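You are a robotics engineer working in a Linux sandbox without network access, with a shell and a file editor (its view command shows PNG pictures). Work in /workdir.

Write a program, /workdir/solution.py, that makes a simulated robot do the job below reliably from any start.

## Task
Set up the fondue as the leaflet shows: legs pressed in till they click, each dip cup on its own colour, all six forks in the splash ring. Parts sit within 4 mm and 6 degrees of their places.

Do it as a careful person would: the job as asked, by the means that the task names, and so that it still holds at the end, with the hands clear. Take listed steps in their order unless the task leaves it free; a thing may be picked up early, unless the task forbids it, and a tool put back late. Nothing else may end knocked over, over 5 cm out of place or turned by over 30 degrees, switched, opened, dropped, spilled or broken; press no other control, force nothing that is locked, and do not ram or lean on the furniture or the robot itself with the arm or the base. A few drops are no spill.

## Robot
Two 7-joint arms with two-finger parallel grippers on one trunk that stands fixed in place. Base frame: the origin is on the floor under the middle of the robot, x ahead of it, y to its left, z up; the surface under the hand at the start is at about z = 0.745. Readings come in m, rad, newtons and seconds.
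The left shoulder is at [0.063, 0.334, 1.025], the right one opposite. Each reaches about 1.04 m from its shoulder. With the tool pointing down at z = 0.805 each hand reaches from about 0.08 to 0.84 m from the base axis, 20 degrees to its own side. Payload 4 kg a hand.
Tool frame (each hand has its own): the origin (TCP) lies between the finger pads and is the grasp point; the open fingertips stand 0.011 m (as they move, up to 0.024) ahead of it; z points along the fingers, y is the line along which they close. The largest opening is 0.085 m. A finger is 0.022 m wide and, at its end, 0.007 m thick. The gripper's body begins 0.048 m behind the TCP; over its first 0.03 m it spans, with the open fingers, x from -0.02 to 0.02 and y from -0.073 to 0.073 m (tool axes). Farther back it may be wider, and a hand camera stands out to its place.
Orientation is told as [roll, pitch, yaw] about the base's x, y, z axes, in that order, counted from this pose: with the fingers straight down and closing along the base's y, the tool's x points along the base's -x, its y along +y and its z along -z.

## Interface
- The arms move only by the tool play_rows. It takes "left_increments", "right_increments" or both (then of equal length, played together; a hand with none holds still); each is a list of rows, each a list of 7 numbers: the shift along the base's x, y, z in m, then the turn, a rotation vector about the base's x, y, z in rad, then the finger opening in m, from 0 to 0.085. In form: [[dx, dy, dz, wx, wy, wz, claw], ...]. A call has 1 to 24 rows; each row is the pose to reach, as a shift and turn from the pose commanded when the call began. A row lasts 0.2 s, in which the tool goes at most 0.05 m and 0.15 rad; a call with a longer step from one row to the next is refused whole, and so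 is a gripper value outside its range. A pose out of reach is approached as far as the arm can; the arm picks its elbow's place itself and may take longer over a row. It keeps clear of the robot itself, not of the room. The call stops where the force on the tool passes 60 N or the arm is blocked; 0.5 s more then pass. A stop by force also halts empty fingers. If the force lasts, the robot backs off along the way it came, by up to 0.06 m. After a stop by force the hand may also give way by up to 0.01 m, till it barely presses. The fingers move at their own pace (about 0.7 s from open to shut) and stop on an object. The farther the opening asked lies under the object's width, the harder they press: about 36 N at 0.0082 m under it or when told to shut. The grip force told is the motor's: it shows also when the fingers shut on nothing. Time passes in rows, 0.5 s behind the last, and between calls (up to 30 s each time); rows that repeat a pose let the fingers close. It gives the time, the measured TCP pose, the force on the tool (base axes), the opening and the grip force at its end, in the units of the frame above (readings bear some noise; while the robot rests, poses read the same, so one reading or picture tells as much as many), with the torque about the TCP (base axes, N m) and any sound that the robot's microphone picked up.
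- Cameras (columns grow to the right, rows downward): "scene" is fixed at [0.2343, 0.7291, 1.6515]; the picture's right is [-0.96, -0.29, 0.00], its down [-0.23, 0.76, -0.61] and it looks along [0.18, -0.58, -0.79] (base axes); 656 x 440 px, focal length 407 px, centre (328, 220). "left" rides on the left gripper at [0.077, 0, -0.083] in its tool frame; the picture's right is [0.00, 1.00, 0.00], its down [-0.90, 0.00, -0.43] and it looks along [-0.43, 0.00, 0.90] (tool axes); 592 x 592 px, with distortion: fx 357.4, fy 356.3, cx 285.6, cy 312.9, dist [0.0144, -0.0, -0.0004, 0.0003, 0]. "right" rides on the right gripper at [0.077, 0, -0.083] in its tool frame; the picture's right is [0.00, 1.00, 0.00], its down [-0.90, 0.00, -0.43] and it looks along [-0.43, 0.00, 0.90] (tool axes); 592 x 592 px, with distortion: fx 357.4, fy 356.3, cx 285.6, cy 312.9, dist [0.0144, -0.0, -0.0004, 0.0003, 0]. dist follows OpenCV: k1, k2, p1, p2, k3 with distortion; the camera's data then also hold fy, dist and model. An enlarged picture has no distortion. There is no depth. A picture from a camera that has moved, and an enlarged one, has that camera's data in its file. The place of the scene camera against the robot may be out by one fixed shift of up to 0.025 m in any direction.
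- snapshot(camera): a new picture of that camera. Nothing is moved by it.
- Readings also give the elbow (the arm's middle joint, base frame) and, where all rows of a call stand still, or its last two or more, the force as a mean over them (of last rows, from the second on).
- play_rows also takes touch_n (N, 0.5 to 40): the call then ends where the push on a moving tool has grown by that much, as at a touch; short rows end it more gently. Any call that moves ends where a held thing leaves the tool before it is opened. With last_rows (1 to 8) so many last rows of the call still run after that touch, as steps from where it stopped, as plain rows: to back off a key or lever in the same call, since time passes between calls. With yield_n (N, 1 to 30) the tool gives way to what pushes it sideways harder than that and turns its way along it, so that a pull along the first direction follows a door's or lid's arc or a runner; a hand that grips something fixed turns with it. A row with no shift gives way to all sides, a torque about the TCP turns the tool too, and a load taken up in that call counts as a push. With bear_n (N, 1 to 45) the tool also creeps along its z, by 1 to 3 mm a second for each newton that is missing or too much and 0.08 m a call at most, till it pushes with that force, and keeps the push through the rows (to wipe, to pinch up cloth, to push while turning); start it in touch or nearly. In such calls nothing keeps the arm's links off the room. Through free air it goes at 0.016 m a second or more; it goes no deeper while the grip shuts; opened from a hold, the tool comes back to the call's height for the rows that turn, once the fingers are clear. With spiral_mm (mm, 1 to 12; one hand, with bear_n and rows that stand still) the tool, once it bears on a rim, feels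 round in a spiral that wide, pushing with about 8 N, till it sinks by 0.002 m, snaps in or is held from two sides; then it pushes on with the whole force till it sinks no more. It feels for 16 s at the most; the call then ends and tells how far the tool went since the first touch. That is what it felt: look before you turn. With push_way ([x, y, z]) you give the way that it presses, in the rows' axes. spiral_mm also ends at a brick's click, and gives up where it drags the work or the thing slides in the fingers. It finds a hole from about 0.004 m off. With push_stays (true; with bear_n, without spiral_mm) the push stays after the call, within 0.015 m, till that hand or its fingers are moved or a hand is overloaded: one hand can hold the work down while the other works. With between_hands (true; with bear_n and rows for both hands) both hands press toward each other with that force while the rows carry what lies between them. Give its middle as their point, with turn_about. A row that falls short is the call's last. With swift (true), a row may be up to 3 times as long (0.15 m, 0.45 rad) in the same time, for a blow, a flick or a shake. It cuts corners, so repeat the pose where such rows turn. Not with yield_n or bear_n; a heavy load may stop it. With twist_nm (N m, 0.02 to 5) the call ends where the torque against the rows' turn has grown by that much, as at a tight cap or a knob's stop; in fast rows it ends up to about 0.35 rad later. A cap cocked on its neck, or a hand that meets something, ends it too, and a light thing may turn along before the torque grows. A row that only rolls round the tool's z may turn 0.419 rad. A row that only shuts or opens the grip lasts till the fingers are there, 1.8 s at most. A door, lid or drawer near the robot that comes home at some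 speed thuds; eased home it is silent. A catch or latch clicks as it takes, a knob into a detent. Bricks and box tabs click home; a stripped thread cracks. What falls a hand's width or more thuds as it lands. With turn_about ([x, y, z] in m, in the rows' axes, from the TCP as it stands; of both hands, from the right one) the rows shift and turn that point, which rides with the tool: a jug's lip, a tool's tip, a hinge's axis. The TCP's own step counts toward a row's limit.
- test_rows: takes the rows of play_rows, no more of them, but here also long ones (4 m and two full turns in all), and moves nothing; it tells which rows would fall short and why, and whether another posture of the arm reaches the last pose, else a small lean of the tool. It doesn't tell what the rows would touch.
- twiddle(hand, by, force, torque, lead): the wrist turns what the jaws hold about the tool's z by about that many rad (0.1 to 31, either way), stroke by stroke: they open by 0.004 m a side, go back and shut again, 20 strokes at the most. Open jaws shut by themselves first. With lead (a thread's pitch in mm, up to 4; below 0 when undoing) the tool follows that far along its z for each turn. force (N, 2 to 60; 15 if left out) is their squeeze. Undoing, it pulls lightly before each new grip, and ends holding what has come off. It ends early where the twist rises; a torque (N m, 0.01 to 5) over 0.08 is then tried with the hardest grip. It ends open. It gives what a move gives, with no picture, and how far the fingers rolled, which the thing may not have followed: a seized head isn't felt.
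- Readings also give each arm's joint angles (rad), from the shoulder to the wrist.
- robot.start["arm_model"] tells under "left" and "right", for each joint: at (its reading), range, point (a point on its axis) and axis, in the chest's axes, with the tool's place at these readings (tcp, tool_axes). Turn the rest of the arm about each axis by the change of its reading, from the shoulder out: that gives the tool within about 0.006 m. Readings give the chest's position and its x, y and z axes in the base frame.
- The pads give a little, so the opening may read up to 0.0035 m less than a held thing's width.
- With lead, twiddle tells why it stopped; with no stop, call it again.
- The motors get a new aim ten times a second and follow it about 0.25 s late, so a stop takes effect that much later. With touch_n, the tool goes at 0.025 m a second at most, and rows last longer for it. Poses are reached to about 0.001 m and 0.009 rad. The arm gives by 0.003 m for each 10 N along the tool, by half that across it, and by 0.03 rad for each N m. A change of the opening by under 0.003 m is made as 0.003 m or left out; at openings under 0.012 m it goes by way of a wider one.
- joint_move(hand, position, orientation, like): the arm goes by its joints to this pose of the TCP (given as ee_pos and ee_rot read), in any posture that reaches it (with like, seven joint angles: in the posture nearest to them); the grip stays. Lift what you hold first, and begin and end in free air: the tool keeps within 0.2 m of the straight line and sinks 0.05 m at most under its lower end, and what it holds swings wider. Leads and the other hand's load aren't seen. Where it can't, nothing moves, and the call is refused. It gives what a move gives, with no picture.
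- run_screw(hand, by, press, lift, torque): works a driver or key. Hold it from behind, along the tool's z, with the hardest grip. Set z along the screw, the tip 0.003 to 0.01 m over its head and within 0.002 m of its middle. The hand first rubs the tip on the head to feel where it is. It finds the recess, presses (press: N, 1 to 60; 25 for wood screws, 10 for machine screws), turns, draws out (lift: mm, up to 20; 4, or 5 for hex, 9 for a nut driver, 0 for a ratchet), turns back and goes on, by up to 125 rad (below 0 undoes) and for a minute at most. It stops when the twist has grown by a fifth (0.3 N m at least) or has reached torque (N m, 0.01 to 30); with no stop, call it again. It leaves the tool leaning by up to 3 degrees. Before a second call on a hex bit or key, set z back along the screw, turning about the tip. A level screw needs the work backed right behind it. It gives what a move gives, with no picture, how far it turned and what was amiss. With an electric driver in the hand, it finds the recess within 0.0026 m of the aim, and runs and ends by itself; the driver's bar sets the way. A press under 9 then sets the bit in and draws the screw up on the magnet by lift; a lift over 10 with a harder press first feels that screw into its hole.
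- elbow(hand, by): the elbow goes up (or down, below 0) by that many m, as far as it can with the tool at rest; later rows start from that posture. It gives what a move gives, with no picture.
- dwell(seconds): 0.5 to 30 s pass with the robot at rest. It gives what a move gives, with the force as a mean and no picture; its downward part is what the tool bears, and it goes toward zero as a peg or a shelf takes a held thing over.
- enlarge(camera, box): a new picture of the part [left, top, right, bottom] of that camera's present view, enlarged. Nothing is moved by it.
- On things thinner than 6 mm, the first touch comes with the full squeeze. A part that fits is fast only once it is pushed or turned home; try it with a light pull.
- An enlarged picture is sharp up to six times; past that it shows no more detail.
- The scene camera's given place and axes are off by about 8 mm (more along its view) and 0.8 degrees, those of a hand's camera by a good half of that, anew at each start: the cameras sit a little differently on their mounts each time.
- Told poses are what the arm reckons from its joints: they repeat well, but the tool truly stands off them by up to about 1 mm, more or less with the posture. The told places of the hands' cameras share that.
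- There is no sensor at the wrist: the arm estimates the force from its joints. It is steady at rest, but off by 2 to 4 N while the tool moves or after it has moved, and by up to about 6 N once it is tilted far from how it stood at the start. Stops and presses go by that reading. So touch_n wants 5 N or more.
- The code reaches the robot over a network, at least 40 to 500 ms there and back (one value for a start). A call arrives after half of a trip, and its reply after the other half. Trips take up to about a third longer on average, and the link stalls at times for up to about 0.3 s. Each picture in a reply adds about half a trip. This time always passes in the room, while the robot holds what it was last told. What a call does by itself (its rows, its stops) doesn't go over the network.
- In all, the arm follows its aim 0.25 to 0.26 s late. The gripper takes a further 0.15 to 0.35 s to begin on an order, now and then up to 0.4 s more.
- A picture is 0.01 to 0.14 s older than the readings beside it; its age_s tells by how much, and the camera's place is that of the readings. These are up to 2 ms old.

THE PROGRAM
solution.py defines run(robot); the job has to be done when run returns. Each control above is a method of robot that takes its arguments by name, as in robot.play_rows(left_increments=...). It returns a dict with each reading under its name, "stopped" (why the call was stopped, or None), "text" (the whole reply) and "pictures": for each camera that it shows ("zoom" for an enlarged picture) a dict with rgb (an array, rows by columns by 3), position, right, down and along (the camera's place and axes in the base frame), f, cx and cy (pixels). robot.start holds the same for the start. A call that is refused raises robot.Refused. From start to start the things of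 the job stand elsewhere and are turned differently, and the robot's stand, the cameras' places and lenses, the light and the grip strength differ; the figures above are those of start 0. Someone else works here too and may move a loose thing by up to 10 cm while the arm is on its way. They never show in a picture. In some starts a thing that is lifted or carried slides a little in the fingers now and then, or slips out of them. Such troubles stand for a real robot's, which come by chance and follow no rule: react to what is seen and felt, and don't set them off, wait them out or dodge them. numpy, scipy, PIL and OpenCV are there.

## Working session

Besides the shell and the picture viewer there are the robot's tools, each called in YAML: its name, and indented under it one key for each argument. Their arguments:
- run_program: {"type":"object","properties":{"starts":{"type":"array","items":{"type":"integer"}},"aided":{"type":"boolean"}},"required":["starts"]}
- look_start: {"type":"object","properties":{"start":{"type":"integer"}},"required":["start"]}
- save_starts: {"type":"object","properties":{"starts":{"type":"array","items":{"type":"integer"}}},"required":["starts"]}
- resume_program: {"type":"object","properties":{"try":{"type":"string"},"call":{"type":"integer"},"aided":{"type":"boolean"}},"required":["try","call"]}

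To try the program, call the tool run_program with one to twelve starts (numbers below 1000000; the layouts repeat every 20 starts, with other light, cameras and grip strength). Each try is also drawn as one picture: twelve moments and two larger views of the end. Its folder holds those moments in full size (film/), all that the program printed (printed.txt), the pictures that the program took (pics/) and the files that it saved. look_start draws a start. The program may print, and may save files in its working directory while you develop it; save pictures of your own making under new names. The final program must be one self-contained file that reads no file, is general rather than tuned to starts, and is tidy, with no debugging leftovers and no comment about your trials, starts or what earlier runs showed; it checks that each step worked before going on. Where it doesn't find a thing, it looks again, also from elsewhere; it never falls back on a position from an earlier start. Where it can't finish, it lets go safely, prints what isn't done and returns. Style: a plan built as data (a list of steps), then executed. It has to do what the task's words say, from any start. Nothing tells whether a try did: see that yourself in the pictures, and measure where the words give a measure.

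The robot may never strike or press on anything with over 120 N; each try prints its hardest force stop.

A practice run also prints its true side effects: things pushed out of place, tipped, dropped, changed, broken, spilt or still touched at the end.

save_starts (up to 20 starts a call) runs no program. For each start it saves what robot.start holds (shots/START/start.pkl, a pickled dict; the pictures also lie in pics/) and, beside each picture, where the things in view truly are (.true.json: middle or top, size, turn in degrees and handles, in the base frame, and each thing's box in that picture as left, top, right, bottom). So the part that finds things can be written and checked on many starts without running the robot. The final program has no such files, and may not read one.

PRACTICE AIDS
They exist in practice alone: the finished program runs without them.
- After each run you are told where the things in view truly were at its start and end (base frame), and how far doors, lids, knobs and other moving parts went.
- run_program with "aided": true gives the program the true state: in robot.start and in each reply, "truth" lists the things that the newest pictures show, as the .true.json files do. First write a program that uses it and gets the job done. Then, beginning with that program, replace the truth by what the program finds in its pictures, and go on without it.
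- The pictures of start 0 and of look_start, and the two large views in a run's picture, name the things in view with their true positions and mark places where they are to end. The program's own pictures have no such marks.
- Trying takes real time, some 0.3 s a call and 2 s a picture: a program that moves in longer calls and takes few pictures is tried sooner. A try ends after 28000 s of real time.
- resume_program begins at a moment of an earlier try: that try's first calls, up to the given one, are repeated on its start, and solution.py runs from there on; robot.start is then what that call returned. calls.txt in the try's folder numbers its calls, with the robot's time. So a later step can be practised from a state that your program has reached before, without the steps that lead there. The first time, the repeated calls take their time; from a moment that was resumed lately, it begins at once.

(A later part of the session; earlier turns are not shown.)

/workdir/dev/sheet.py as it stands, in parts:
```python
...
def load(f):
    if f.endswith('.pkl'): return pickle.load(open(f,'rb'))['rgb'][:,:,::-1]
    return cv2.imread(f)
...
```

View /tmp/a.png

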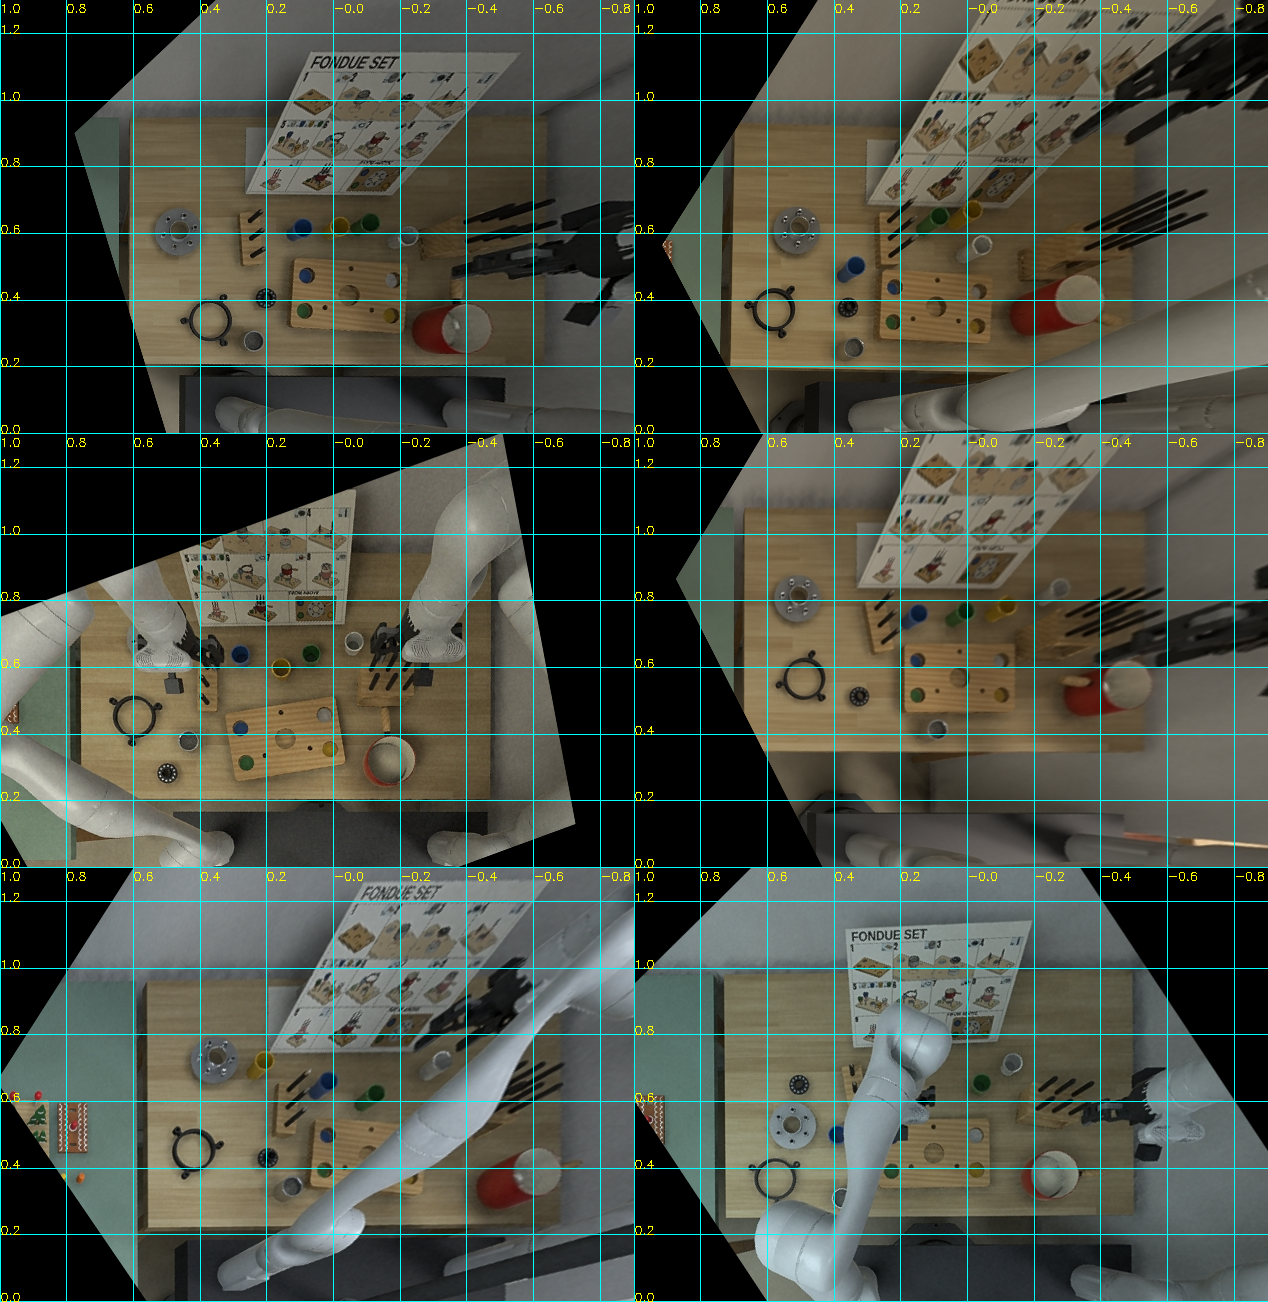

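```bash
cd /workdir; python3 -c "
import pickle
for i in range(20):
    d=pickle.load(open(f'shots/{i}/start.pkl','rb'))
    print(i,d['right_joint angles'],d['right_elbow'][1],'|',d['left_joint angles'],d['left_elbow'][1],d['left_ee_rot'][2],d['right_ee_rot'][2])
"
cat > dev/mot1.py <<'E'
import numpy as np, pickle, time
from scipy.spatial.transform import Rotation as Rot
R0=np.diag([-1.,1.,-1.])
def rmat(rpy): return Rot.from_euler('xyz',rpy).as_matrix()@R0
def tool(yaw,lean=0.,side=0.):
    return Rot.from_euler('z',yaw).as_matrix()@Rot.from_rotvec([side,-lean,0]).as_matrix()@R0
class Bot:
    def __init__(s,robot):
        s.r=robot; s.last=robot.start; s.g={h:0.085 for h in('left','right')}; s.n=0
    def pose(s,h): return np.array(s.last[h+'_ee_pos']),rmat(s.last[h+'_ee_rot'])
    def go(s,h,p=None,R=None,g=None,v=0.045,w=0.14,hold=0,**kw):
        p0,Ra=s.pose(h)
        p=p0 if p is None else np.array(p,float); R=Ra if R is None else R; g=s.g[h] if g is None else g; s.g[h]=g
        rv=Rot.from_matrix(R@Ra.T).as_rotvec(); d=p-p0
        n=int(max(1,np.ceil(np.linalg.norm(d)/v),np.ceil(np.linalg.norm(rv)/w)))
        k=0
        while k<n:
            m=min(n-k,24-hold)
            rows=[[*(d*(i+1)/n),*(rv*(i+1)/n),g] for i in range(m)]
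            k+=m
            if k==n: rows+=[rows[-1]]*hold
            s.last=s.r.play_rows(**{h+'_increments':[[float(x) for x in r] for r in rows]},**kw)
            if s.last['stopped']:
                print('STOP',s.last['stopped']); break
        q,Q=s.pose(h)
        extra=[l for l in s.last['text'].split('\n') if not l.startswith(('left_','right_','chest','time','left joints','right joints'))]
        print(h,'t',s.last['time'],'to',np.round(p,3),'err mm',np.round((q-p)*1e3,1),np.round(Rot.from_matrix(Q@R.T).as_rotvec()*1e3),'q',np.round(s.last[h+'_joint angles'],2),'elb',np.round(s.last[h+'_elbow'],2),'F',s.last[h+'_contact_force'],'w',s.last[h+'_gripper_width'],extra or '')
        return s.last
    def save(s,name,pic):
        pickle.dump(pic,open(name+'.pkl','wb'))
    def zoom(b,h,P,size,name):
        p,R=b.pose(h)
        d=R.T@(np.array(P)-p)-[0.077,0,-0.083]; z=d@[-0.43,0,0.903]
        uv=np.array([285.6+357*d[1]/z,312.9+357*(d@[-0.903,0,-0.43])/z]); s=max(50,size/2*357/z)
        box=[int(max(0,uv[0]-s)),int(max(0,uv[1]-s)),int(min(592,uv[0]+s)),int(min(592,uv[1]+s))]
        r=b.r.enlarge(camera=h,box=box); b.save(name,dict(r['pictures']['zoom'],ee=b.pose(h),hand=h))
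    def snap(b,h,name):
        r=b.r.snapshot(camera=h); b.save(name,dict(r['pictures'][h],ee=b.pose(h),hand=h))
E
cat dev/mot1.py > solution.py; cat >> solution.py <<'E'
def run(robot):
    b=Bot(robot)
    T={t['name']:np.array(t['centre']) for t in robot.start['truth']}
    B=T['fondue board']
    t0=time.time()
    b.go('right',None,tool(1.3))
    b.go('right',[0.42,-0.25,1.1],tool(1.3))
    b.go('left',[B[0],B[1],1.02],tool(0.0))
    for k,yaw in enumerate((0,1.57,3.14)):
        b.go('left',[B[0],B[1],1.02],tool(yaw),hold=2); b.zoom('left',B,0.36,f'L{k}'); b.snap('left',f'Ls{k}')
    b.go('left',[B[0],B[1],0.9],tool(3.14),hold=2); b.zoom('left',B,0.2,'L3')
    b.go('left',[B[0],B[1],0.9],tool(1.57),hold=2); b.zoom('left',B,0.2,'L4')
    b.go('left',[B[0],B[1],0.9],tool(0),hold=2); b.zoom('left',B,0.2,'L5')
    b.go('left',[B[0]+0.05,B[1]+0.1,1.0],tool(0.3),hold=2); b.snap('left','L6')
    b.go('left',[0.4,0.4,1.1],tool(0.8))
    b.go('right',[B[0],B[1],1.1],tool(1.3))
    for k,yaw in enumerate((1.3,2.87,4.44)):
        b.go('right',[B[0],B[1],1.02],tool(yaw),hold=2); b.zoom('right',B,0.36,f'R{k}'); b.snap('right',f'Rs{k}')
    b.go('right',None,tool(2.87))
    b.go('right',None,tool(1.3))
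    b.go('right',[B[0],B[1],1.1],tool(1.3,0.45))
    b.go('right',[B[0]+0.15,-0.15,1.1],tool(1.0,0.45))
    b.go('right',[B[0]+0.15,-0.15,0.98],tool(1.0,0.45))
    b.go('right',[B[0],-0.15,1.0],tool(1.0,0.))
    b.go('right',[B[0]-0.05,-0.2,0.9],tool(1.0,0.))
    b.go('right',[B[0]-0.05,-0.2,1.05],tool(1.0,0.))
    for by in (0.1,):
        r=robot.elbow(hand='right',by=by); b.last=r; print(r['text'])
    b.go('right',[B[0],-0.1,1.1],tool(1.3))
    print(robot.test_rows(right_increments=[[0.5,0.,-0.2,0,0,0,0.085]]))
    print(robot.test_rows(right_increments=[[0.,0.,0,0,0,-2,0.085]]))
    print(time.time()-t0)
E
```

```text
0 [-0.59, 0.466, -1.131, 1.491, 0.422, 1.449, 2.59] -0.44 | [0.653, 0.161, 0.005, 1.377, -0.002, 1.604, 2.494] 0.2938 0.002 0.0
1 [0.047, 0.379, -0.654, 1.449, 0.23, 1.393, 2.435] -0.3301 | [-0.12, 0.374, -0.51, 1.426, 0.182, 1.388, 2.749] 0.3539 0.002 0.002
2 [0.033, 0.316, -0.613, 1.354, 0.18, 1.527, 2.513] -0.332 | [-0.161, 0.211, -0.665, 1.377, 0.129, 1.597, 2.649] 0.3502 0.002 0.0
3 [-0.312, 0.234, -0.86, 1.401, 0.176, 1.585, 2.611] -0.3659 | [-0.063, 0.346, -0.382, 1.475, 0.129, 1.347, 2.812] 0.3451 0.002 0.002
4 [-0.545, 0.585, -1.255, 1.475, 0.555, 1.478, 2.433] -0.456 | [0.145, 0.248, -0.379, 1.358, 0.091, 1.552, 2.627] 0.3208 0.002 0.0
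5 [0.143, 0.379, -0.552, 1.408, 0.199, 1.408, 2.445] -0.314 | [-0.497, 0.295, -0.778, 1.527, 0.209, 1.405, 2.847] 0.3931 0.0 0.0
6 [0.232, 0.342, -0.422, 1.232, 0.138, 1.595, 2.513] -0.3041 | [2.258, -0.754, 1.365, 1.585, 0.742, 1.7, 2.292] 0.5418 0.002 0.002
7 [0.773, 0.267, 1.169, 1.452, -0.246, 1.581, -2.759] -0.2551 | [0.648, 0.241, -0.091, 1.265, 0.023, 1.637, 2.407] 0.2739 0.0 0.004
8 [-0.419, 0.318, -1.059, 1.532, 0.278, 1.452, 2.489] -0.389 | [0.272, 0.374, -0.419, 1.26, 0.15, 1.538, 2.473] 0.2951 -0.002 0.0
9 [-0.328, 0.319, -0.963, 1.545, 0.264, 1.414, 2.489] -0.3791 | [0.093, 0.328, -0.565, 1.323, 0.175, 1.538, 2.501] 0.324 0.002 0.0
10 [2.121, -0.709, 1.349, 1.653, 0.691, 1.651, 2.37] -0.5538 | [0.48, 0.454, -0.267, 0.97, 0.117, 1.73, 2.438] 0.2509 0.0 0.0
11 [-0.74, 0.487, -1.314, 1.484, 0.469, 1.529, 2.58] -0.4668 | [0.134, 0.321, -0.496, 1.368, 0.152, 1.491, 2.522] 0.319 0.0 0.0
12 [-0.621, 0.497, -1.227, 1.456, 0.468, 1.511, 2.55] -0.452 | [0.005, 0.195, -0.464, 1.346, 0.087, 1.618, 2.684] 0.3361 0.002 0.0
13 [2.016, -0.63, 1.325, 1.597, 0.614, 1.693, 2.482] -0.545 | [0.468, 0.415, -0.218, 1.042, 0.087, 1.693, 2.482] 0.2588 0.003 0.0
14 [-0.126, 0.553, -0.822, 1.295, 0.396, 1.457, 2.482] -0.3652 | [-0.478, 0.424, -0.984, 1.435, 0.351, 1.47, 2.642] 0.4149 0.0 0.003
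15 [0.033, 0.284, -0.565, 1.368, 0.152, 1.531, 2.557] -0.3331 | [0.115, 0.264, -0.433, 1.382, 0.108, 1.518, 2.599] 0.324 0.002 0.0
16 [-0.016, 0.26, -0.592, 1.288, 0.145, 1.635, 2.59] -0.338 | [-0.766, 0.466, -1.62, 1.484, 0.469, 1.67, 2.33] 0.466 0.002 0.0
17 [-0.658, 0.457, -1.182, 1.504, 0.422, 1.463, 2.609] -0.4482 | [0.101, 0.393, -0.6, 1.471, 0.225, 1.344, 2.426] 0.3209 0.0 0.002
18 [0.44, 0.504, 1.108, 1.419, -0.45, 1.489, -2.487] -0.2489 | [0.162, 0.401, -0.555, 1.412, 0.211, 1.389, 2.421] 0.31 0.002 0.002
19 [-0.052, 0.283, -0.67, 1.307, 0.173, 1.611, 2.552] -0.3432 | [-0.258, 0.396, -0.681, 1.478, 0.25, 1.356, 2.704] 0.377 0.002 0.002
```

run_program:
  starts: [6]
  aided: true

```text
start 6: the program ran to its end; ended at 49 s after 43 calls; force stops 0; side effects: pressed on wall right with the arm or base; picture: runs/004_start6/film.png
truly, at the start (base frame, m): fondue board middle [0.371, 0.133, 0.755], turned -81.0 degrees; burner cup middle [0.362, 0.406, 0.762], turned 89.0 degrees; flame regulator middle [0.273, 0.475, 0.756], turned 54.0 degrees; pot ring middle [0.424, 0.572, 0.751], turned 84.0 degrees; fondue pot middle [0.339, -0.153, 0.787], turned 5.0 degrees; splash ring middle [0.661, 0.522, 0.756], turned -134.0 degrees; fondue fork middle [0.49, -0.1, 0.842], turned -90.0 degrees; fondue fork middle [0.49, -0.145, 0.842], turned -90.0 degrees; fondue fork middle [0.49, -0.19, 0.842], turned -90.0 degrees; fondue fork middle [0.54, -0.1, 0.842], turned -90.0 degrees; fondue fork middle [0.54, -0.145, 0.842], turned -90.0 degrees; fondue fork middle [0.54, -0.19, 0.842], turned -90.0 degrees; green dip cup middle [0.605, 0.059, 0.765], turned -97.0 degrees; yellow dip cup middle [0.566, 0.144, 0.765], turned -96.0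 degrees; blue dip cup middle [0.602, 0.258, 0.765], turned -60.0 degrees; white dip cup middle [0.64, -0.062, 0.765], turned 122.0 degrees
truly, at the end (base frame, m): fondue board middle [0.371, 0.133, 0.755], turned -81.0 degrees; burner cup middle [0.362, 0.406, 0.762], turned 89.0 degrees; flame regulator middle [0.273, 0.475, 0.756], turned 54.0 degrees; pot ring middle [0.424, 0.572, 0.751], turned 84.0 degrees; fondue pot middle [0.339, -0.153, 0.787], turned 5.0 degrees; splash ring middle [0.661, 0.522, 0.756], turned -134.0 degrees; fondue fork middle [0.49, -0.1, 0.842], turned -90.0 degrees; fondue fork middle [0.49, -0.145, 0.842], turned -90.0 degrees; fondue fork middle [0.49, -0.19, 0.842], turned -90.0 degrees; fondue fork middle [0.54, -0.1, 0.842], turned -90.0 degrees; fondue fork middle [0.54, -0.145, 0.842], turned -90.0 degrees; fondue fork middle [0.54, -0.19, 0.842], turned -90.0 degrees; green dip cup middle [0.605, 0.059, 0.765], turned -97.0 degrees; yellow dip cup middle [0.566, 0.144, 0.765], turned -96.0 degrees; blue dip cup middle [0.602, 0.258, 0.765], turned -60.0 degrees; white dip cup middle [0.64, -0.062, 0.765], turned 122.0 degrees
54, 0.04], 'yaw': 122.0, 'tilt': 0, 'foot_top_z': [0.745, 0.785]}], 'pictures': {}}
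{'stopped': None, 'text': 'every row is in reach', 'every row is in reach': '', 'truth': [{'name': 'fondue board', 'centre': [0.371, 0.133, 0.755], 'size': [0.32, 0.196, 0.021], 'yaw': -81.0, 'tilt': 0, 'foot_top_z': [0.745, 0.766]}, {'name': 'burner cup', 'centre': [0.362, 0.406, 0.762], 'size': [0.058, 0.058, 0.034], 'yaw': 89.0, 'tilt': 0, 'foot_top_z': [0.745, 0.779]}, {'name': 'flame regulator', 'centre': [0.273, 0.475, 0.756], 'size': [0.058, 0.057, 0.021], 'yaw': 54.0, 'tilt': 0, 'foot_top_z': [0.745, 0.766]}, {'name': 'pot ring', 'centre': [0.424, 0.572, 0.751], 'size': [0.15, 0.146, 0.012], 'yaw': 84.0, 'tilt': 0, 'foot_top_z': [0.745, 0.757]}, {'name': 'fondue pot', 'centre': [0.339, -0.153, 0.787], 'size': [0.214, 0.134, 0.085], 'yaw': 5.0, 'tilt': 0, 'foot_top_z': [0.745, 0.83]}, {'name': 'splash ring', 'centre': [0.661, 0.522, 0.756], 'size': [0.136, 0.134, 0.023], 'yaw': -134.0, 'tilt': 0, 'foot_top_z': [0.745, 0.768]}, {'name': 'fondue fork', 'centre': [0.49, -0.1, 0.842], 'size': [0.014, 0.014, 0.17], 'yaw': -90.0, 'tilt': 0, 'foot_top_z': [0.757, 0.927]}, {'name': 'fondue fork', 'centre': [0.49, -0.145, 0.842], 'size': [0.014, 0.014, 0.17], 'yaw': -90.0, 'tilt': 0, 'foot_top_z': [0.757, 0.927]}, {'name': 'fondue fork', 'centre': [0.49, -0.19, 0.842], 'size': [0.014, 0.014, 0.17], 'yaw': -90.0, 'tilt': 0, 'foot_top_z': [0.757, 0.927]}, {'name': 'fondue fork', 'centre': [0.54, -0.1, 0.842], 'size': [0.014, 0.014, 0.17], 'yaw': -90.0, 'tilt': 0, 'foot_top_z': [0.757, 0.927]}, {'name': 'fondue fork', 'centre': [0.54, -0.145, 0.842], 'size': [0.014, 0.014, 0.17], 'yaw': -90.0, 'tilt': 0, 'foot_top_z': [0.757, 0.927]}, {'name': 'fondue fork', 'centre': [0.54, -0.19, 0.842], 'size': [0.014, 0.014, 0.17], 'yaw': -90.0, 'tilt': 0, 'foot_top_z': [0.757, 0.927]}, {'name':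 'green dip cup', 'centre': [0.605, 0.059, 0.765], 'size': [0.054, 0.054, 0.04], 'yaw': -97.0, 'tilt': 0, 'foot_top_z': [0.745, 0.785]}, {'name': 'yellow dip cup', 'centre': [0.566, 0.144, 0.765], 'size': [0.054, 0.054, 0.04], 'yaw': -96.0, 'tilt': 0, 'foot_top_z': [0.745, 0.785]}, {'name': 'blue dip cup', 'centre': [0.602, 0.258, 0.765], 'size': [0.054, 0.054, 0.04], 'yaw': -60.0, 'tilt': 0, 'foot_top_z': [0.745, 0.785]}, {'name': 'white dip cup', 'centre': [0.64, -0.062, 0.765], 'size': [0.054, 0.054, 0.04], 'yaw': 122.0, 'tilt': 0, 'foot_top_z': [0.745, 0.785]}], 'pictures': {}}
54.699904441833496
```

```bash
cd /workdir; head -c 4500 runs/004*/printed.txt
```

```text
right t 2.9 to [ 0.446 -0.113  1.121] err mm [-0.7 -0.6 -0.1] [  8.  -4. -20.] q [-0.13  0.94 -1.93  1.23  1.02  2.05  3.06] elb [ 0.39 -0.39  1.28] F [1.2, 0.2, 0.2] w 0.0851 
STOP stopped in row 4 (right hand): the arm was blocked (forearm on something outside); the commanded pose is now the measured one
right t 4.9 to [ 0.42 -0.25  1.1 ] err mm [ 9.9 95.9 11.1] [  2. -12.  12.] q [-0.26  0.95 -2.    1.37  0.98  2.03  3.06] elb [ 0.38 -0.43  1.28] F [0.8, -1.8, -0.6] w 0.0851 ['right hand out of reach, approached as far as the arm can: row 3 (row 3: joint 6, 7 at its end (1 is at the shoulder); short by 0.012 m and 0.017 rad)', 'the right forearm leant on something, up to 173 N', 'hardest press of base, trunk or arm so far: 171 N', 'stops so far: 1', 'stopped in row 4 (right hand): the arm was blocked (forearm on something outside); the commanded pose is now the measured one']
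left t 6.5 to [0.371 0.133 1.02 ] err mm [-0.3  0.7 -0.6] [ 4. -4. -4.] q [ 2.66 -0.64  1.5   1.78  0.65  1.44  1.87] elb [0.28 0.43 1.37] F [1.1, -0.1, -0.7] w 0.0851 ['hardest press of base, trunk or arm so far: 171 N', 'stops so far: 1']
left t 7.7 to [0.371 0.133 1.02 ] err mm [ 0.2 -0.6  0.4] [-5.  5.  4.] q [ 2.66 -0.65  1.5   1.78  0.64  1.44  1.87] elb [0.29 0.43 1.36] F [1.3, 0.3, -0.7] w 0.0851 ['hardest press of base, trunk or arm so far: 171 N', 'stops so far: 1']
left t 11.4 to [0.371 0.133 1.02 ] err mm [-0.1 -0.1  0.5] [ 3.  3. -4.] q [ 2.75 -0.33  1.96  1.77  0.32  1.26  0.7 ] elb [0.18 0.37 1.42] F [-0.1, -0.8, 0.5] w 0.0851 ['hardest press of base, trunk or arm so far: 171 N', 'stops so far: 1']
left t 15.1 to [0.371 0.133 1.02 ] err mm [0.1 0.4 0. ] [0. 0. 0.] q [ 2.79 -0.29  2.04  1.78  0.27  1.24 -0.82] elb [0.17 0.36 1.43] F [-0.6, -1.7, -0.2] w 0.0851 ['hardest press of base, trunk or arm so far: 171 N', 'stops so far: 1']
left t 17.0 to [0.371 0.133 0.9  ] err mm [ 0.3 -0.5 -0.4] [0. 0. 0.] q [ 2.93 -0.5   2.14  2.01  0.53  0.92 -1.06] elb [0.25 0.36 1.4 ] F [-0.4, -0.1, -0.6] w 0.0851 ['hardest press of base, trunk or arm so far: 171 N', 'stops so far: 1']
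left t 20.6 to [0.371 0.133 0.9  ] err mm [-0.2  0.4  0.1] [ 2. -4. -1.] q [ 2.78 -0.77  1.72  2.01  0.85  1.16  0.14] elb [0.33 0.42 1.33] F [-0.8, -0.9, -0.6] w 0.0851 ['hardest press of base, trunk or arm so far: 171 N', 'stops so far: 1']
left t 24.1 to [0.371 0.133 0.9  ] err mm [ 0.4 -0.5  0.1] [0. 2. 0.] q [ 2.79 -1.07  1.43  2.01  1.06  1.48  1.47] elb [0.41 0.44 1.23] F [-0.3, -0.5, 0.4] w 0.0851 ['hardest press of base, trunk or arm so far: 171 N', 'stops so far: 1']
left t 26.1 to [0.421 0.233 1.   ] err mm [-0.4  0.5  0.1] [1. 3. 4.] q [ 2.48 -0.96  1.26  1.81  0.9   1.68  1.56] elb [0.34 0.53 1.27] F [-0.3, -0.6, -0.5] w 0.0851 ['hardest press of base, trunk or arm so far: 171 N', 'stops so far: 1']
left t 27.8 to [0.4 0.4 1.1] err mm [-0.5 -0.4  0.1] [ 0. -4. -0.] q [ 1.93 -0.78  1.15  1.63  0.73  1.82  1.64] elb [0.17 0.6  1.33] F [0.7, -1.4, -1.0] w 0.0851 ['hardest press of base, trunk or arm so far: 171 N', 'stops so far: 1']
right t 30.0 to [0.371 0.133 1.1  ] err mm [-0.6  0.2 -0.4] [-6. -2.  5.] q [ 0.6   0.95 -1.55  0.78  1.09  2.    2.98] elb [ 0.34 -0.15  1.28] F [0.2, -0.8, -0.9] w 0.0851 ['hardest press of base, trunk or arm so far: 171 N', 'stops so far: 1']
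right t 31.4 to [0.371 0.133 1.02 ] err mm [ 0.4 -0.1  0.6] [ 0. -2. -3.] q [ 0.5   1.03 -1.56  1.04  1.09  1.82  2.85] elb [ 0.38 -0.17  1.25] F [1.1, 0.1, 0.8] w 0.0851 ['hardest press of base, trunk or arm so far: 171 N', 'stops so far: 1']
right t 33.2 to [0.371 0.133 1.02 ] err mm [ 0.  -0.5  0.1] [    3.     5. -1264.] q [ 0.53  1.21 -1.93  1.04  1.41  2.05  3.06] elb [ 0.4  -0.14  1.18] F [1.1, 0.2, 0.8] w 0.0851 ['right hand out of reach, approached as far as the arm can: row 3 (row 3: joint 6, 7 at its end (1 is at the shoulder); short by 0.001 m and 0.087 rad)', 'hardest press of base, trunk or arm so far: 171 N', 'stops so far: 1']
right t 34.3 to [0.371 0.133 1.02 ] err mm [-1.3 -0.9  0.3] [ 1.000e+00  6.000e+00 -2.825e+03] q [ 0.54  1.21 -1.93  1.05  1.41  2.05  3.06] elb [ 0.4  -0.14  1.18] F [1.2, 0.8, 1.1] w 0.0851 ['right hand out of reach, approached as far as the arm can: row 1 (row 1: joint 6, 7 at its end (1 is at the shoulder); short by 0.001 m and 0.122 rad)', 'hardest press of base, trunk or arm so far: 171 N', 'stops so far: 1']
right t 35.4 to [0.37  0.132 1.02 ] err mm [-0.9 -0.4 -1.4] [    2.     4. -1255.] q [ 0.53  1.21 -1.93  1.06  1.41  2.05  3.06] elb [
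```

```bash
cd /workdir; tail -c +4500 runs/004*/printed.txt | sed "s/'truth'.*//; s/'hardest press of base.*//" | cut -c1-420 | tail -32 | grep -v "^left_\|^chest"
```

```text
STOP stopped in row 2 (right hand): the arm was blocked (forearm on something outside); the commanded pose is now the measured one
right t 45.3 to [ 0.321 -0.2    0.9  ] err mm [ 92.1 119.6 137.6] [ 235. -120.  108.] q [-0.22  1.17 -2.15  1.72  1.18  1.8   2.55] elb [ 0.43 -0.43  1.19] F [-0.2, 1.1, -0.7] w 0.0851 ['the right forearm leant on something, up to 61 N', 
STOP stopped in row 2 (right hand): the arm was blocked (forearm on something outside); the commanded pose is now the measured one
right t 46.3 to [ 0.321 -0.2    1.05 ] err mm [ 70.3 111.4 -14.1] [207. -90. 119.] q [-0.25  1.12 -2.12  1.74  1.1   1.77  2.55] elb [ 0.42 -0.44  1.21] F [1.7, 0.6, 0.9] w 0.0851 ['the right forearm leant on something, up to 46 N', 
time: 48.1
right_ee_pos: [0.3878, -0.0839, 1.0342]
right_ee_rot: [0.024, -0.222, 1.134]
right_contact_force: [1.0, 1.2, 1.2]
right_ft_torque: [-0.32, 0.17, 0.11]
right_gripper_width: 0.0851
right_finger_force: 0.0
right_joint angles: [-0.23, 1.126, -2.114, 1.747, 1.103, 1.768, 2.55]
right_elbow: [0.424, -0.431, 1.2111]
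right hand out of reach, approached as far as the arm can: row 1
the right forearm leant on something, up to 45 N
hardest press of base, trunk or arm so far: 171 N
stops so far: 7
stopped (right hand): the arm was blocked (forearm on something outside); the commanded pose is now the measured one
right t 49.1 to [ 0.371 -0.1    1.1  ] err mm [-0.5  0.   0.5] [ 3. -1. -0.] q [-0.14  0.92 -1.99  1.47  0.91  1.96  2.83] elb [ 0.39 -0.39  1.28] F [0.7, 0.6, 0.5] w 0.0851 [
{'stopped': None, 'text': 'right hand would fall short: row 1 (row 1: joint 6, 7 at its end (1 is at the shoulder); short by 0.414 m and 0.0 rad; no clear posture reaches the last pose from here)', 'right hand would fall short': 'row 1 (row 1: joint 6, 7 at its end (1 is at the shoulder); short by 0.414 m and 0.0 rad; no clear posture reaches the last pose from here)', 
{'stopped': None, 'text': 'every row is in reach', 'every row is in reach': '', 
54.699904441833496
```

```bash
cd /workdir; cat >> dev/mot1.py <<'E'
def fk(model,q):
    R=np.eye(3); t=np.zeros(3); pts=[];axs=[]
    for a,p,d in zip(np.array(model['axis']),np.array(model['point']),np.array(q)-model['at']):
        a=a/np.linalg.norm(a); pts.append(R@p+t); axs.append(R@a)
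        Q=Rot.from_rotvec(a*d).as_matrix(); t=t+R@(p-Q@p); R=R@Q
    T=np.array(model['tool_axes']).T
    return R@model['tcp']+t+[0,0,1.0248],R@T,np.array(pts)+[0,0,1.0248],np.array(axs)
def ik(model,h,p,R,yaw):
    s=1 if h=='left' else -1
    sh=np.array([0.06,0.33*s]); w=p-0.31*R[:,2]; hd=np.arctan2(w[1]-sh[1],w[0]-sh[0])
    q=np.array([-s*hd,0.4,0,1.4,0,1.35,np.pi-s*(yaw-hd)]); free=[0,1,3,4,5,6]
    for _ in range(30):
        P,Q,pts,axs=fk(model,q)
        e=np.r_[p-P,Rot.from_matrix(R@Q.T).as_rotvec()]
        if np.abs(e).max()<1e-4: return q
        J=np.c_[np.cross(axs,P-pts),axs].T[:,free]
        d=np.linalg.solve(J.T@J+1e-5*np.eye(6),J.T@e); q[free]+=d*min(1,0.4/np.abs(d).max())
def jgo(b,h,p,yaw,lean=0,side=0):
    R=tool(yaw,lean,side); p=np.array(p,float); q=ik(b.r.start['arm_model'][h],h,p,R,yaw)
    t=b.last['time']
    b.last=b.r.joint_move(hand=h,position=list(map(float,p)),orientation=list(map(float,Rot.from_matrix(R@R0).as_euler('xyz'))),like=list(map(float,q)))
    P,Q=b.pose(h)
    print('J',h,'dt',round(b.last['time']-t,1),'like',np.round(q,2),'got',np.round(b.last[h+'_joint angles'],2),'err',np.round((P-p)*1e3,1),np.round(Rot.from_matrix(Q@R.T).as_rotvec()*1e3),'elb',np.round(b.last[h+'_elbow'],2),b.last['stopped'])
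Bot.jgo=jgo
E
sed -i "s/l.startswith(('left_'/l.startswith(('hardest','stops so','left_'/" dev/mot1.py
cat dev/mot1.py > solution.py; cat >> solution.py <<'E'
def run(robot):
    b=Bot(robot)
    T={t['name']:np.array(t['centre']) for t in robot.start['truth']}
    B=T['fondue board']
    t0=time.time()
    b.jgo('right',[0.42,-0.25,1.1],-0.8)
    b.jgo('left',[B[0],B[1],1.02],0.0)
    print(b.last['text'][-300:])
    for k,yaw in enumerate((0,1.57,3.14)):
        b.go('left',[B[0],B[1],1.02],tool(yaw),hold=2); b.zoom('left',B,0.36,f'L{k}')
    b.last=robot.elbow(hand='left',by=0.1); print(b.last['time'],b.last['left_joint angles'],b.last['left_elbow'],b.last['text'][-200:])
    b.jgo('left',[0.4,0.4,1.1],0.8)
    b.jgo('right',[B[0],B[1],1.02],0.2)
    for k,yaw in enumerate((0.2,-1.37,-2.94)):
        b.last=robot.play_rows(right_increments=[[0,0,0,0,0,-1.57*(i+1)/4*(k>0),0.085] for i in range(4)]+[[0,0,0,0,0,-1.57*(k>0),0.085]]*2); print(b.last['time'],b.last['right_joint angles'],b.last['right_ee_pos'],b.last['right_ee_rot']); b.zoom('right',B,0.36,f'R{k}')
    b.jgo('right',[B[0],B[1],1.1],0.1,0.45)
    for k in range(3):
        b.go('right',[B[0]+0.15,-0.15,1.1],tool(-0.3,0.45))
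        b.go('right',[B[0]+0.15,-0.15,0.98],tool(-0.3,0.45))
        b.go('right',[B[0]+0.15,-0.15,1.1],tool(-0.3,0.45))
        b.go('right',[B[0],B[1],1.1],tool(0.1,0.45))
    b.jgo('right',[B[0]-0.05,-0.2,1.0],-1.0)
    b.jgo('right',[B[0]-0.05,-0.2,0.95],-2.5)
    print(time.time()-t0)
E
```

```text
(no output)
```

run_program:
  starts: [6]
  aided: true

```text
start 6: the program ran to its end; ended at 74 s after 32 calls; force stops 0; side effects: none; picture: runs/005_start6/film.png
truly, at the start (base frame, m): fondue board middle [0.371, 0.133, 0.755], turned -81.0 degrees; burner cup middle [0.362, 0.406, 0.762], turned 89.0 degrees; flame regulator middle [0.273, 0.475, 0.756], turned 54.0 degrees; pot ring middle [0.424, 0.572, 0.751], turned 84.0 degrees; fondue pot middle [0.339, -0.153, 0.787], turned 5.0 degrees; splash ring middle [0.661, 0.522, 0.756], turned -134.0 degrees; fondue fork middle [0.49, -0.1, 0.842], turned -90.0 degrees; fondue fork middle [0.49, -0.145, 0.842], turned -90.0 degrees; fondue fork middle [0.49, -0.19, 0.842], turned -90.0 degrees; fondue fork middle [0.54, -0.1, 0.842], turned -90.0 degrees; fondue fork middle [0.54, -0.145, 0.842], turned -90.0 degrees; fondue fork middle [0.54, -0.19, 0.842], turned -90.0 degrees; green dip cup middle [0.605, 0.059, 0.765], turned -97.0 degrees; yellow dip cup middle [0.566, 0.144, 0.765], turned -96.0 degrees; blue dip cup middle [0.602, 0.258, 0.765], turned -60.0 degrees; white dip cup middle [0.64, -0.062, 0.765], turned 122.0 degrees
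truly, at the end (base frame, m): fondue board middle [0.371, 0.133, 0.755], turned -81.0 degrees; burner cup middle [0.362, 0.406, 0.762], turned 89.0 degrees; flame regulator middle [0.273, 0.475, 0.756], turned 54.0 degrees; pot ring middle [0.424, 0.572, 0.751], turned 84.0 degrees; fondue pot middle [0.339, -0.153, 0.787], turned 5.0 degrees; splash ring middle [0.661, 0.522, 0.756], turned -134.0 degrees; fondue fork middle [0.49, -0.1, 0.842], turned -90.0 degrees; fondue fork middle [0.49, -0.145, 0.842], turned -90.0 degrees; fondue fork middle [0.49, -0.19, 0.842], turned -90.0 degrees; fondue fork middle [0.54, -0.1, 0.842], turned -90.0 degrees; fondue fork middle [0.54, -0.145, 0.842], turned -90.0 degrees; fondue fork middle [0.54, -0.19, 0.842], turned -90.0 degrees; green dip cup middle [0.605, 0.059, 0.765], turned -97.0 degrees; yellow dip cup middle [0.566, 0.144, 0.765], turned -96.0 degrees; blue dip cup middle [0.602, 0.258, 0.765], turned -60.0 degrees; white dip cup middle [0.64, -0.062, 0.765], turned 122.0 degrees
8  0.42 -0.02  1.25  0.42  1.28  1.96] err [ 0.1 -0.3  0.2] [-0.  3.  1.] elb [ 0.13 -0.17  1.41] None
right t 44.7 to [ 0.521 -0.15   1.1  ] err mm [ 0.1 -0.2 -0.2] [-2. -1.  3.] q [0.7  0.21 0.14 1.54 0.35 1.11 2.17] elb [ 0.13 -0.28  1.44] F [0.9, 0.9, -0.1] w 0.0851 
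right t 45.9 to [ 0.521 -0.15   0.98 ] err mm [ 0.   0.8 -0.6] [-2. -1. -3.] q [0.74 0.32 0.2  1.81 0.41 0.75 2.02] elb [ 0.16 -0.25  1.42] F [1.1, 0.3, 0.7] w 0.0851 
right t 47.1 to [ 0.521 -0.15   1.1  ] err mm [-0.7 -0.7  1.1] [ 2. -2. -3.] q [0.7  0.21 0.15 1.54 0.34 1.11 2.17] elb [ 0.13 -0.28  1.44] F [0.7, 0.3, 0.2] w 0.0851 
right t 49.3 to [0.371 0.133 1.1  ] err mm [ 0.5  1.  -0.4] [-2. -2.  2.] q [ 1.15  0.42 -0.07  1.25  0.45  1.29  1.94] elb [ 0.14 -0.17  1.41] F [0.0, 0.4, 0.3] w 0.0851 
right t 52.3 to [ 0.521 -0.15   1.1  ] err mm [-0.5 -0.1 -0.1] [ 5. -0. -3.] q [0.68 0.21 0.13 1.55 0.34 1.11 2.17] elb [ 0.13 -0.28  1.44] F [-0.3, 0.6, 0.5] w 0.0851 
right t 54.2 to [ 0.521 -0.15   0.98 ] err mm [ 1.2 -0.9  0.6] [1. 3. 5.] q [0.71 0.32 0.18 1.81 0.41 0.76 2.04] elb [ 0.16 -0.25  1.42] F [0.7, 1.2, 1.0] w 0.0851 
right t 55.4 to [ 0.521 -0.15   1.1  ] err mm [-0.7  0.   0.2] [ 5. -0.  0.] q [0.68 0.21 0.13 1.54 0.34 1.11 2.17] elb [ 0.13 -0.28  1.44] F [-0.4, 0.2, 0.2] w 0.0851 
right t 57.6 to [0.371 0.133 1.1  ] err mm [ 0.6  0.9 -0.9] [-10.  -1.  -4.] q [ 1.15  0.43 -0.08  1.24  0.46  1.3   1.94] elb [ 0.14 -0.17  1.41] F [1.2, 1.0, 0.5] w 0.0851 
right t 60.5 to [ 0.521 -0.15   1.1  ] err mm [-0.8  0.2  0. ] [ 2. -1.  6.] q [0.68 0.21 0.12 1.55 0.35 1.11 2.17] elb [ 0.13 -0.28  1.44] F [1.0, 0.9, 1.5] w 0.0851 
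right t 62.5 to [ 0.521 -0.15   0.98 ] err mm [-0.3 -0.2 -0.3] [-0. -0. -4.] q [0.72 0.32 0.18 1.82 0.42 0.76 2.01] elb [ 0.16 -0.25  1.42] F [1.2, 0.1, 0.7] w 0.0851 
right t 63.7 to [ 0.521 -0.15   1.1  ] err mm [ 0.7 -0.5  1.5] [ 3. -1. -4.] q [0.68 0.21 0.13 1.54 0.35 1.11 2.17] elb [ 0.13 -0.28  1.44] F [0.4, -0.2, 0.2] w 0.0851 
right t 65.9 to [0.371 0.133 1.1  ] err mm [-0.1  0.5 -0.7] [-4. -2. -1.] q [ 1.15  0.42 -0.07  1.25  0.45  1.29  1.94] elb [ 0.14 -0.18  1.41] F [1.2, 0.6, -0.3] w 0.0851 
J right dt 2.6 like [ 0.46  0.02  0.    2.   -0.    1.12  1.68] got [ 0.59  0.02  0.14  2.   -0.    1.12  1.69] err [ 0.1 -0.5  0.2] [2. 1. 0.] elb [ 0.07 -0.33  1.44] None
J right dt 5.2 like [ 0.46  0.09  0.    2.11 -0.    0.94  0.18] got [ 0.5   0.09  0.05  2.11 -0.01  0.95  0.2 ] err [-0.1 -0.2  0.1] [2. 1. 4.] elb [ 0.09 -0.32  1.44] None
66.14502382278442
```

```bash
cd /workdir; head -c 2600 runs/005*/printed.txt
```

```text
J right dt 1.9 like [ 0.22  0.13  0.    1.54 -0.    1.47  2.13] got [ 0.2   0.13 -0.02  1.54  0.    1.46  2.12] err [-0.1 -0.2  0.5] [ 1. -4. -1.] elb [ 0.11 -0.33  1.44] None
J left dt 5.2 like [ 0.56  0.18  0.    1.75 -0.    1.21  2.58] got [0.57 0.18 0.   1.75 0.   1.21 2.57] err [-0.3  0.2 -0.1] [ 4. -3.  2.] elb [0.12 0.3  1.44] None
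.1]
right_ft_torque: [-0.04, 0.1, 0.04]
right_gripper_width: 0.0851
right_finger_force: 0.1
right_joint angles: [0.195, 0.133, -0.023, 1.541, 0.003, 1.464, 2.124]
right_elbow: [0.1148, -0.3252, 1.4421]
chest position: [-0.0, 0.0, 1.025]
chest axes: [[1.0, 0.0, 0.0], [0.0, 1.0, 0.0], [0.0, 0.0, 1.0]]
left t 8.2 to [0.371 0.133 1.02 ] err mm [-0.2  0.2 -0.2] [ 2.  3. -0.] q [ 0.56  0.18  0.01  1.75 -0.    1.22  2.58] elb [0.13 0.3  1.44] F [0.3, -0.7, -0.3] w 0.0851 
left t 11.8 to [0.371 0.133 1.02 ] err mm [ 0.9 -0.5  0. ] [ 3. -3. -5.] q [ 0.69  0.18  0.15  1.75 -0.02  1.22  1.04] elb [0.12 0.29 1.44] F [-0.9, -0.5, 0.3] w 0.0851 
left t 15.3 to [0.371 0.133 1.02 ] err mm [-0.1 -0.2  0.4] [-1. -0.  5.] q [ 0.81  0.17  0.3   1.76 -0.05  1.22 -0.5 ] elb [0.11 0.28 1.44] F [-0.2, -0.7, 0.7] w 0.0851 
16.4 [0.813, 0.173, 0.298, 1.759, -0.054, 1.216, -0.503] [0.1149, 0.2801, 1.4389] int angles: [0.195, 0.133, -0.023, 1.541, 0.003, 1.464, 2.124]
right_elbow: [0.1148, -0.3252, 1.4421]
chest position: [-0.0, 0.0, 1.025]
chest axes: [[1.0, 0.0, 0.0], [0.0, 1.0, 0.0], [0.0, 0.0, 1.0]]
J left dt 9.5 like [-0.21  0.08  0.    1.6  -0.    1.46  2.55] got [-0.12  0.08  0.09  1.6  -0.    1.46  2.55] err [ 0.1 -0.1 -0.5] [3. 3. 5.] elb [0.09 0.34 1.44] None
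J right dt 2.9 like [ 0.98  0.62  0.    1.07 -0.    1.45  2.36] got [ 0.95  0.63 -0.06  1.06  0.04  1.45  2.34] err [-0.5  0.1 -0.3] [-2. -0.  1.] elb [ 0.21 -0.13  1.37] None
30.6 [0.948, 0.625, -0.059, 1.065, 0.037, 1.454, 2.34] [0.3708, 0.1328, 1.02] [0.0, 0.0, 0.201]
32.8 [1.477, 0.812, 1.19, 1.094, -0.744, 1.648, 1.269] [0.371, 0.1325, 1.02] [-0.002, 0.002, -1.372]
35.5 [1.522, 0.939, 1.485, 1.094, -0.967, 1.785, -0.188] [0.3713, 0.1329, 1.0196] [-0.001, -0.002, -2.941]
J right dt 7.0 like [1.19 0.42 0.   1.25 0.41 1.28 1.97] got [ 1.18  0.42 -0.02  1.25  0.42  1.28  1.96] err [ 0.1 -0.3  0.2] [-0.  3.  1.] elb [ 0.13 -0.17  1.41] None
right t 44.7 to [ 0.521 -0.15   1.1  ] err mm [ 0.1 -0.2 -0.2] [-2. -1.  3.] q [0.7  0.21 0.14 1.54 0.35 1.11 2.17] elb [ 0.13 -0.28  1.44] F [0.9, 0.9, -0.1] w 0.0851 
right t 45.9 to [ 0.521 -0.15   0.98 ] err mm [ 0.   0.8 -0.6] [-2. -1. -3.] q [0.74 0.32 0.2  1.81 0.41 0.75 2.02] elb [ 0.16 -0.25  1.42] F [1.1, 0.3, 0.7] w 0.0851 
right t 47.
```

```bash
cd /workdir
cat > dev/vis0.py <<'E'
import numpy as np,cv2,pickle
from scipy.spatial.transform import Rotation as Rot
from scipy.optimize import least_squares
class View:
    def __init__(s,pic,m=np.zeros(6)):
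        s.pic=pic; A=np.array([pic['right'],pic['down'],pic['along']]).T; u,_,v=np.linalg.svd(A); s.A=u@v
        s.img=cv2.GaussianBlur(pic['rgb'].astype(np.float32),(0,0),0.8); s.mount(m)
    def mount(s,m):
        s.R=s.A@Rot.from_rotvec(m[3:]).as_matrix(); s.t=s.pic['position']+s.A@m[:3]; return s
    def proj(s,P):
        pic=s.pic; d=(np.asarray(P,float)-s.t)@s.R; x=d[...,0]/d[...,2]; y=d[...,1]/d[...,2]
        if 'dist' in pic:
            k1,k2,p1,p2,k3=pic['dist']; r=x*x+y*y; q=1+r*(k1+r*(k2+r*k3))
            x,y=x*q+2*p1*x*y+p2*(r+2*x*x),y*q+p1*(r+2*y*y)+2*p2*x*y
        return np.stack([pic['cx']+pic['f']*x,pic['cy']+pic.get('fy',pic['f'])*y],-1)
    def back(s,u,v,z):
        pic=s.pic; d=s.R@[(u-pic['cx'])/pic['f'],(v-pic['cy'])/pic.get('fy',pic['f']),1]
        return s.t+d*(z-s.t[2])/d[2]
    def sample(s,uv):
        uv=uv.astype(np.float32); return cv2.remap(s.img,uv[...,0],uv[...,1],cv2.INTER_CUBIC,borderMode=cv2.BORDER_REPLICATE)
    def edges(s,P,T,w):
        uv=s.proj(P); t=s.proj(P+1e-4*T)-uv; t/=np.linalg.norm(t,axis=1,keepdims=True); n=np.c_[t[:,1],-t[:,0]]
        k=np.arange(-w-1,w+1.01,0.5)
        pr=sum(s.sample(uv[:,None]+n[:,None]*k[:,None]+t[:,None]*j) for j in(-1.5,0,1.5))/3
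        g=np.linalg.norm(pr[:,2:]-pr[:,:-2],axis=2); i=g[:,1:-1].argmax(1)+1; a=np.arange(len(g))
        l,c,r=g[a,i-1],g[a,i],g[a,i+1]; off=k[i+1]+0.25*(l-r)/np.minimum(l-2*c+r,-1e-6)
        ok=(c>=l)&(c>=r)&(c>3)&(uv.min(1)>w)&(uv[:,0]<s.img.shape[1]-w)&(uv[:,1]<s.img.shape[0]-w)
        return uv+n*off[:,None],n,ok,c
def circ(c,r,n=60):
    a=np.arange(n)*2*np.pi/n; return np.array(c)+r*np.c_[np.cos(a),np.sin(a),0*a],np.c_[-np.sin(a),np.cos(a),0*a]
def L(f): return pickle.load(open(f,'rb'))
def bundle(views,fun,x0,ws,mount=None,prior=None,verbose=True):
    "fun(x)->P,T ; mount(x,view)"
    x=np.array(x0,float)
    for w in ws:
        P,T=fun(x); E=[]
        for v in views:
            if mount: mount(x,v)
            E.append(v.edges(P,T,w))
        def res(x):
            P,T=fun(x); out=[]
            for v,(e,n,ok,c) in zip(views,E):
                if mount: mount(x,v)
                out.append(((v.proj(P)-e)*n).sum(1)[ok])
            if prior: out.append(prior(x))
            return np.concatenate(out)
        x=least_squares(res,x,loss='cauchy',f_scale=max(0.3,w/6),x_scale=1e-3).x
    r=res(x)
    if verbose: print('n',len(r),'med',np.median(np.abs(r)).round(3))
    return x
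E
cat > /tmp/t.py <<'E'
import sys; sys.path.insert(0,'dev')
from vis0 import *
np.set_printoptions(suppress=True,precision=2,linewidth=200)
def board(x,g):
    cx,cy,rl,rc,rh,rb=g
    cs=[(0,0,rb)]+[(a*cx,b*cy,rc) for a in(1,-1) for b in(1,-1)]+[(rl*np.cos(a),rl*np.sin(a),rh) for a in np.radians([90,210,330])]
    P,T=map(np.vstack,zip(*[circ((a,b,0),r,60 if r>.01 else 30) for a,b,r in cs]))
    R=Rot.from_euler('z',x[2]).as_matrix(); return P@R.T+[x[0],x[1],0.766],T@R.T
g0=[.122,.05,.076,.022,.007,.030]
for name,fs in (('L004',[f'runs/004_start6/L{k}.pkl' for k in range(6)]),('L004a',[f'runs/004_start6/L{k}.pkl' for k in range(3)]),('L005',[f'runs/005_start6/L{k}.pkl' for k in range(3)]),('R005',[f'runs/005_start6/R{k}.pkl' for k in range(3)])):
    vs=[View(L(f)) for f in fs]
    x=np.r_[.371,.133,np.radians(-81),np.zeros(6)]
    x=bundle(vs,lambda x:board(x,g0),x,[16,12,8,5],lambda x,v:v.mount(x[3:9]),verbose=False)
    x=bundle(vs,lambda x:board(x,x[9:]),np.r_[x,g0],[4,3,2,2],lambda x,v:v.mount(x[3:9]))
    print(name,x[:2]*1e3,np.degrees(x[2]).round(2),'mount',x[3:9]*1e3,'geo',x[9:]*1e3)
    for v in vs:
        v.mount(x[3:9]); y=bundle([v],lambda y:board(y,x[9:]),x[:3],[2,2],verbose=False); print('    ',(y-x[:3])*1e3)
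E
python3 /tmp/t.py
```

```text
n 1710 med 0.102
L004 [371.87 134.79] -82.95 mount [  5.06   3.69  -6.79   7.59 -19.9   32.92] geo [121.91  49.96  75.95  22.66   7.26  29.66]
     [-0.    0.03  0.13]
     [ 0.08 -0.01 -0.38]
     [-0.04 -0.03 -0.04]
     [ 0.03  0.1  -0.17]
     [-0.13 -0.07 -0.42]
     [ 0.07 -0.01 -0.19]Traceback (most recent call last):
  File "/tmp/t.py", line 14, in <module>
    x=bundle(vs,lambda x:board(x,x[9:]),np.r_[x,g0],[4,3,2,2],lambda x,v:v.mount(x[3:9]))
  File "/workdir/dev/vis0.py", line 47, in bundle
    x=least_squares(res,x,loss='cauchy',f_scale=max(0.3,w/6),x_scale=1e-3).x
      ~~~~~~~~~~~~~^^^^^^^^^^^^^^^^^^^^^^^^^^^^^^^^^^^^^^^^^^^^^^^^^^^^^^^
    return func(*args, **kwargs)
    result = trf(vector_fun.fun, vector_fun.jac, x0, f0, J0, lb, ub, ftol, xtol,
                 gtol, max_nfev, x_scale, loss_function, tr_solver,
                 tr_options.copy(), verbose, callback=callback_wrapped)
    return trf_no_bounds(
        fun, jac, x0, f0, J0, ftol, xtol, gtol, max_nfev, x_scale,
        loss_function, tr_solver, tr_options, verbose, callback=callback)
    f_new = fun(x_new)
    self._update_fun()
    ~~~~~~~~~~~~~~~~^^
    self.f = self.fun_wrapped(xp_copy(self.x))
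             ~~~~~~~~~~~~~~~~^^^^^^^^^^^^^^^^^
    return np.atleast_1d(self.fun(x))
                         ~~~~~~~~^^^
    return self.f(x, *self.args, **self.kwargs)
           ~~~~~~^^^^^^^^^^^^^^^^^^^^^^^^^^^^^^
  File "/workdir/dev/vis0.py", line 44, in res
    out.append(((v.proj(P)-e)*n).sum(1)[ok])
                 ~~~~~~~~~^~
ValueError: operands could not be broadcast together with shapes (360,2) (390,2) 
```

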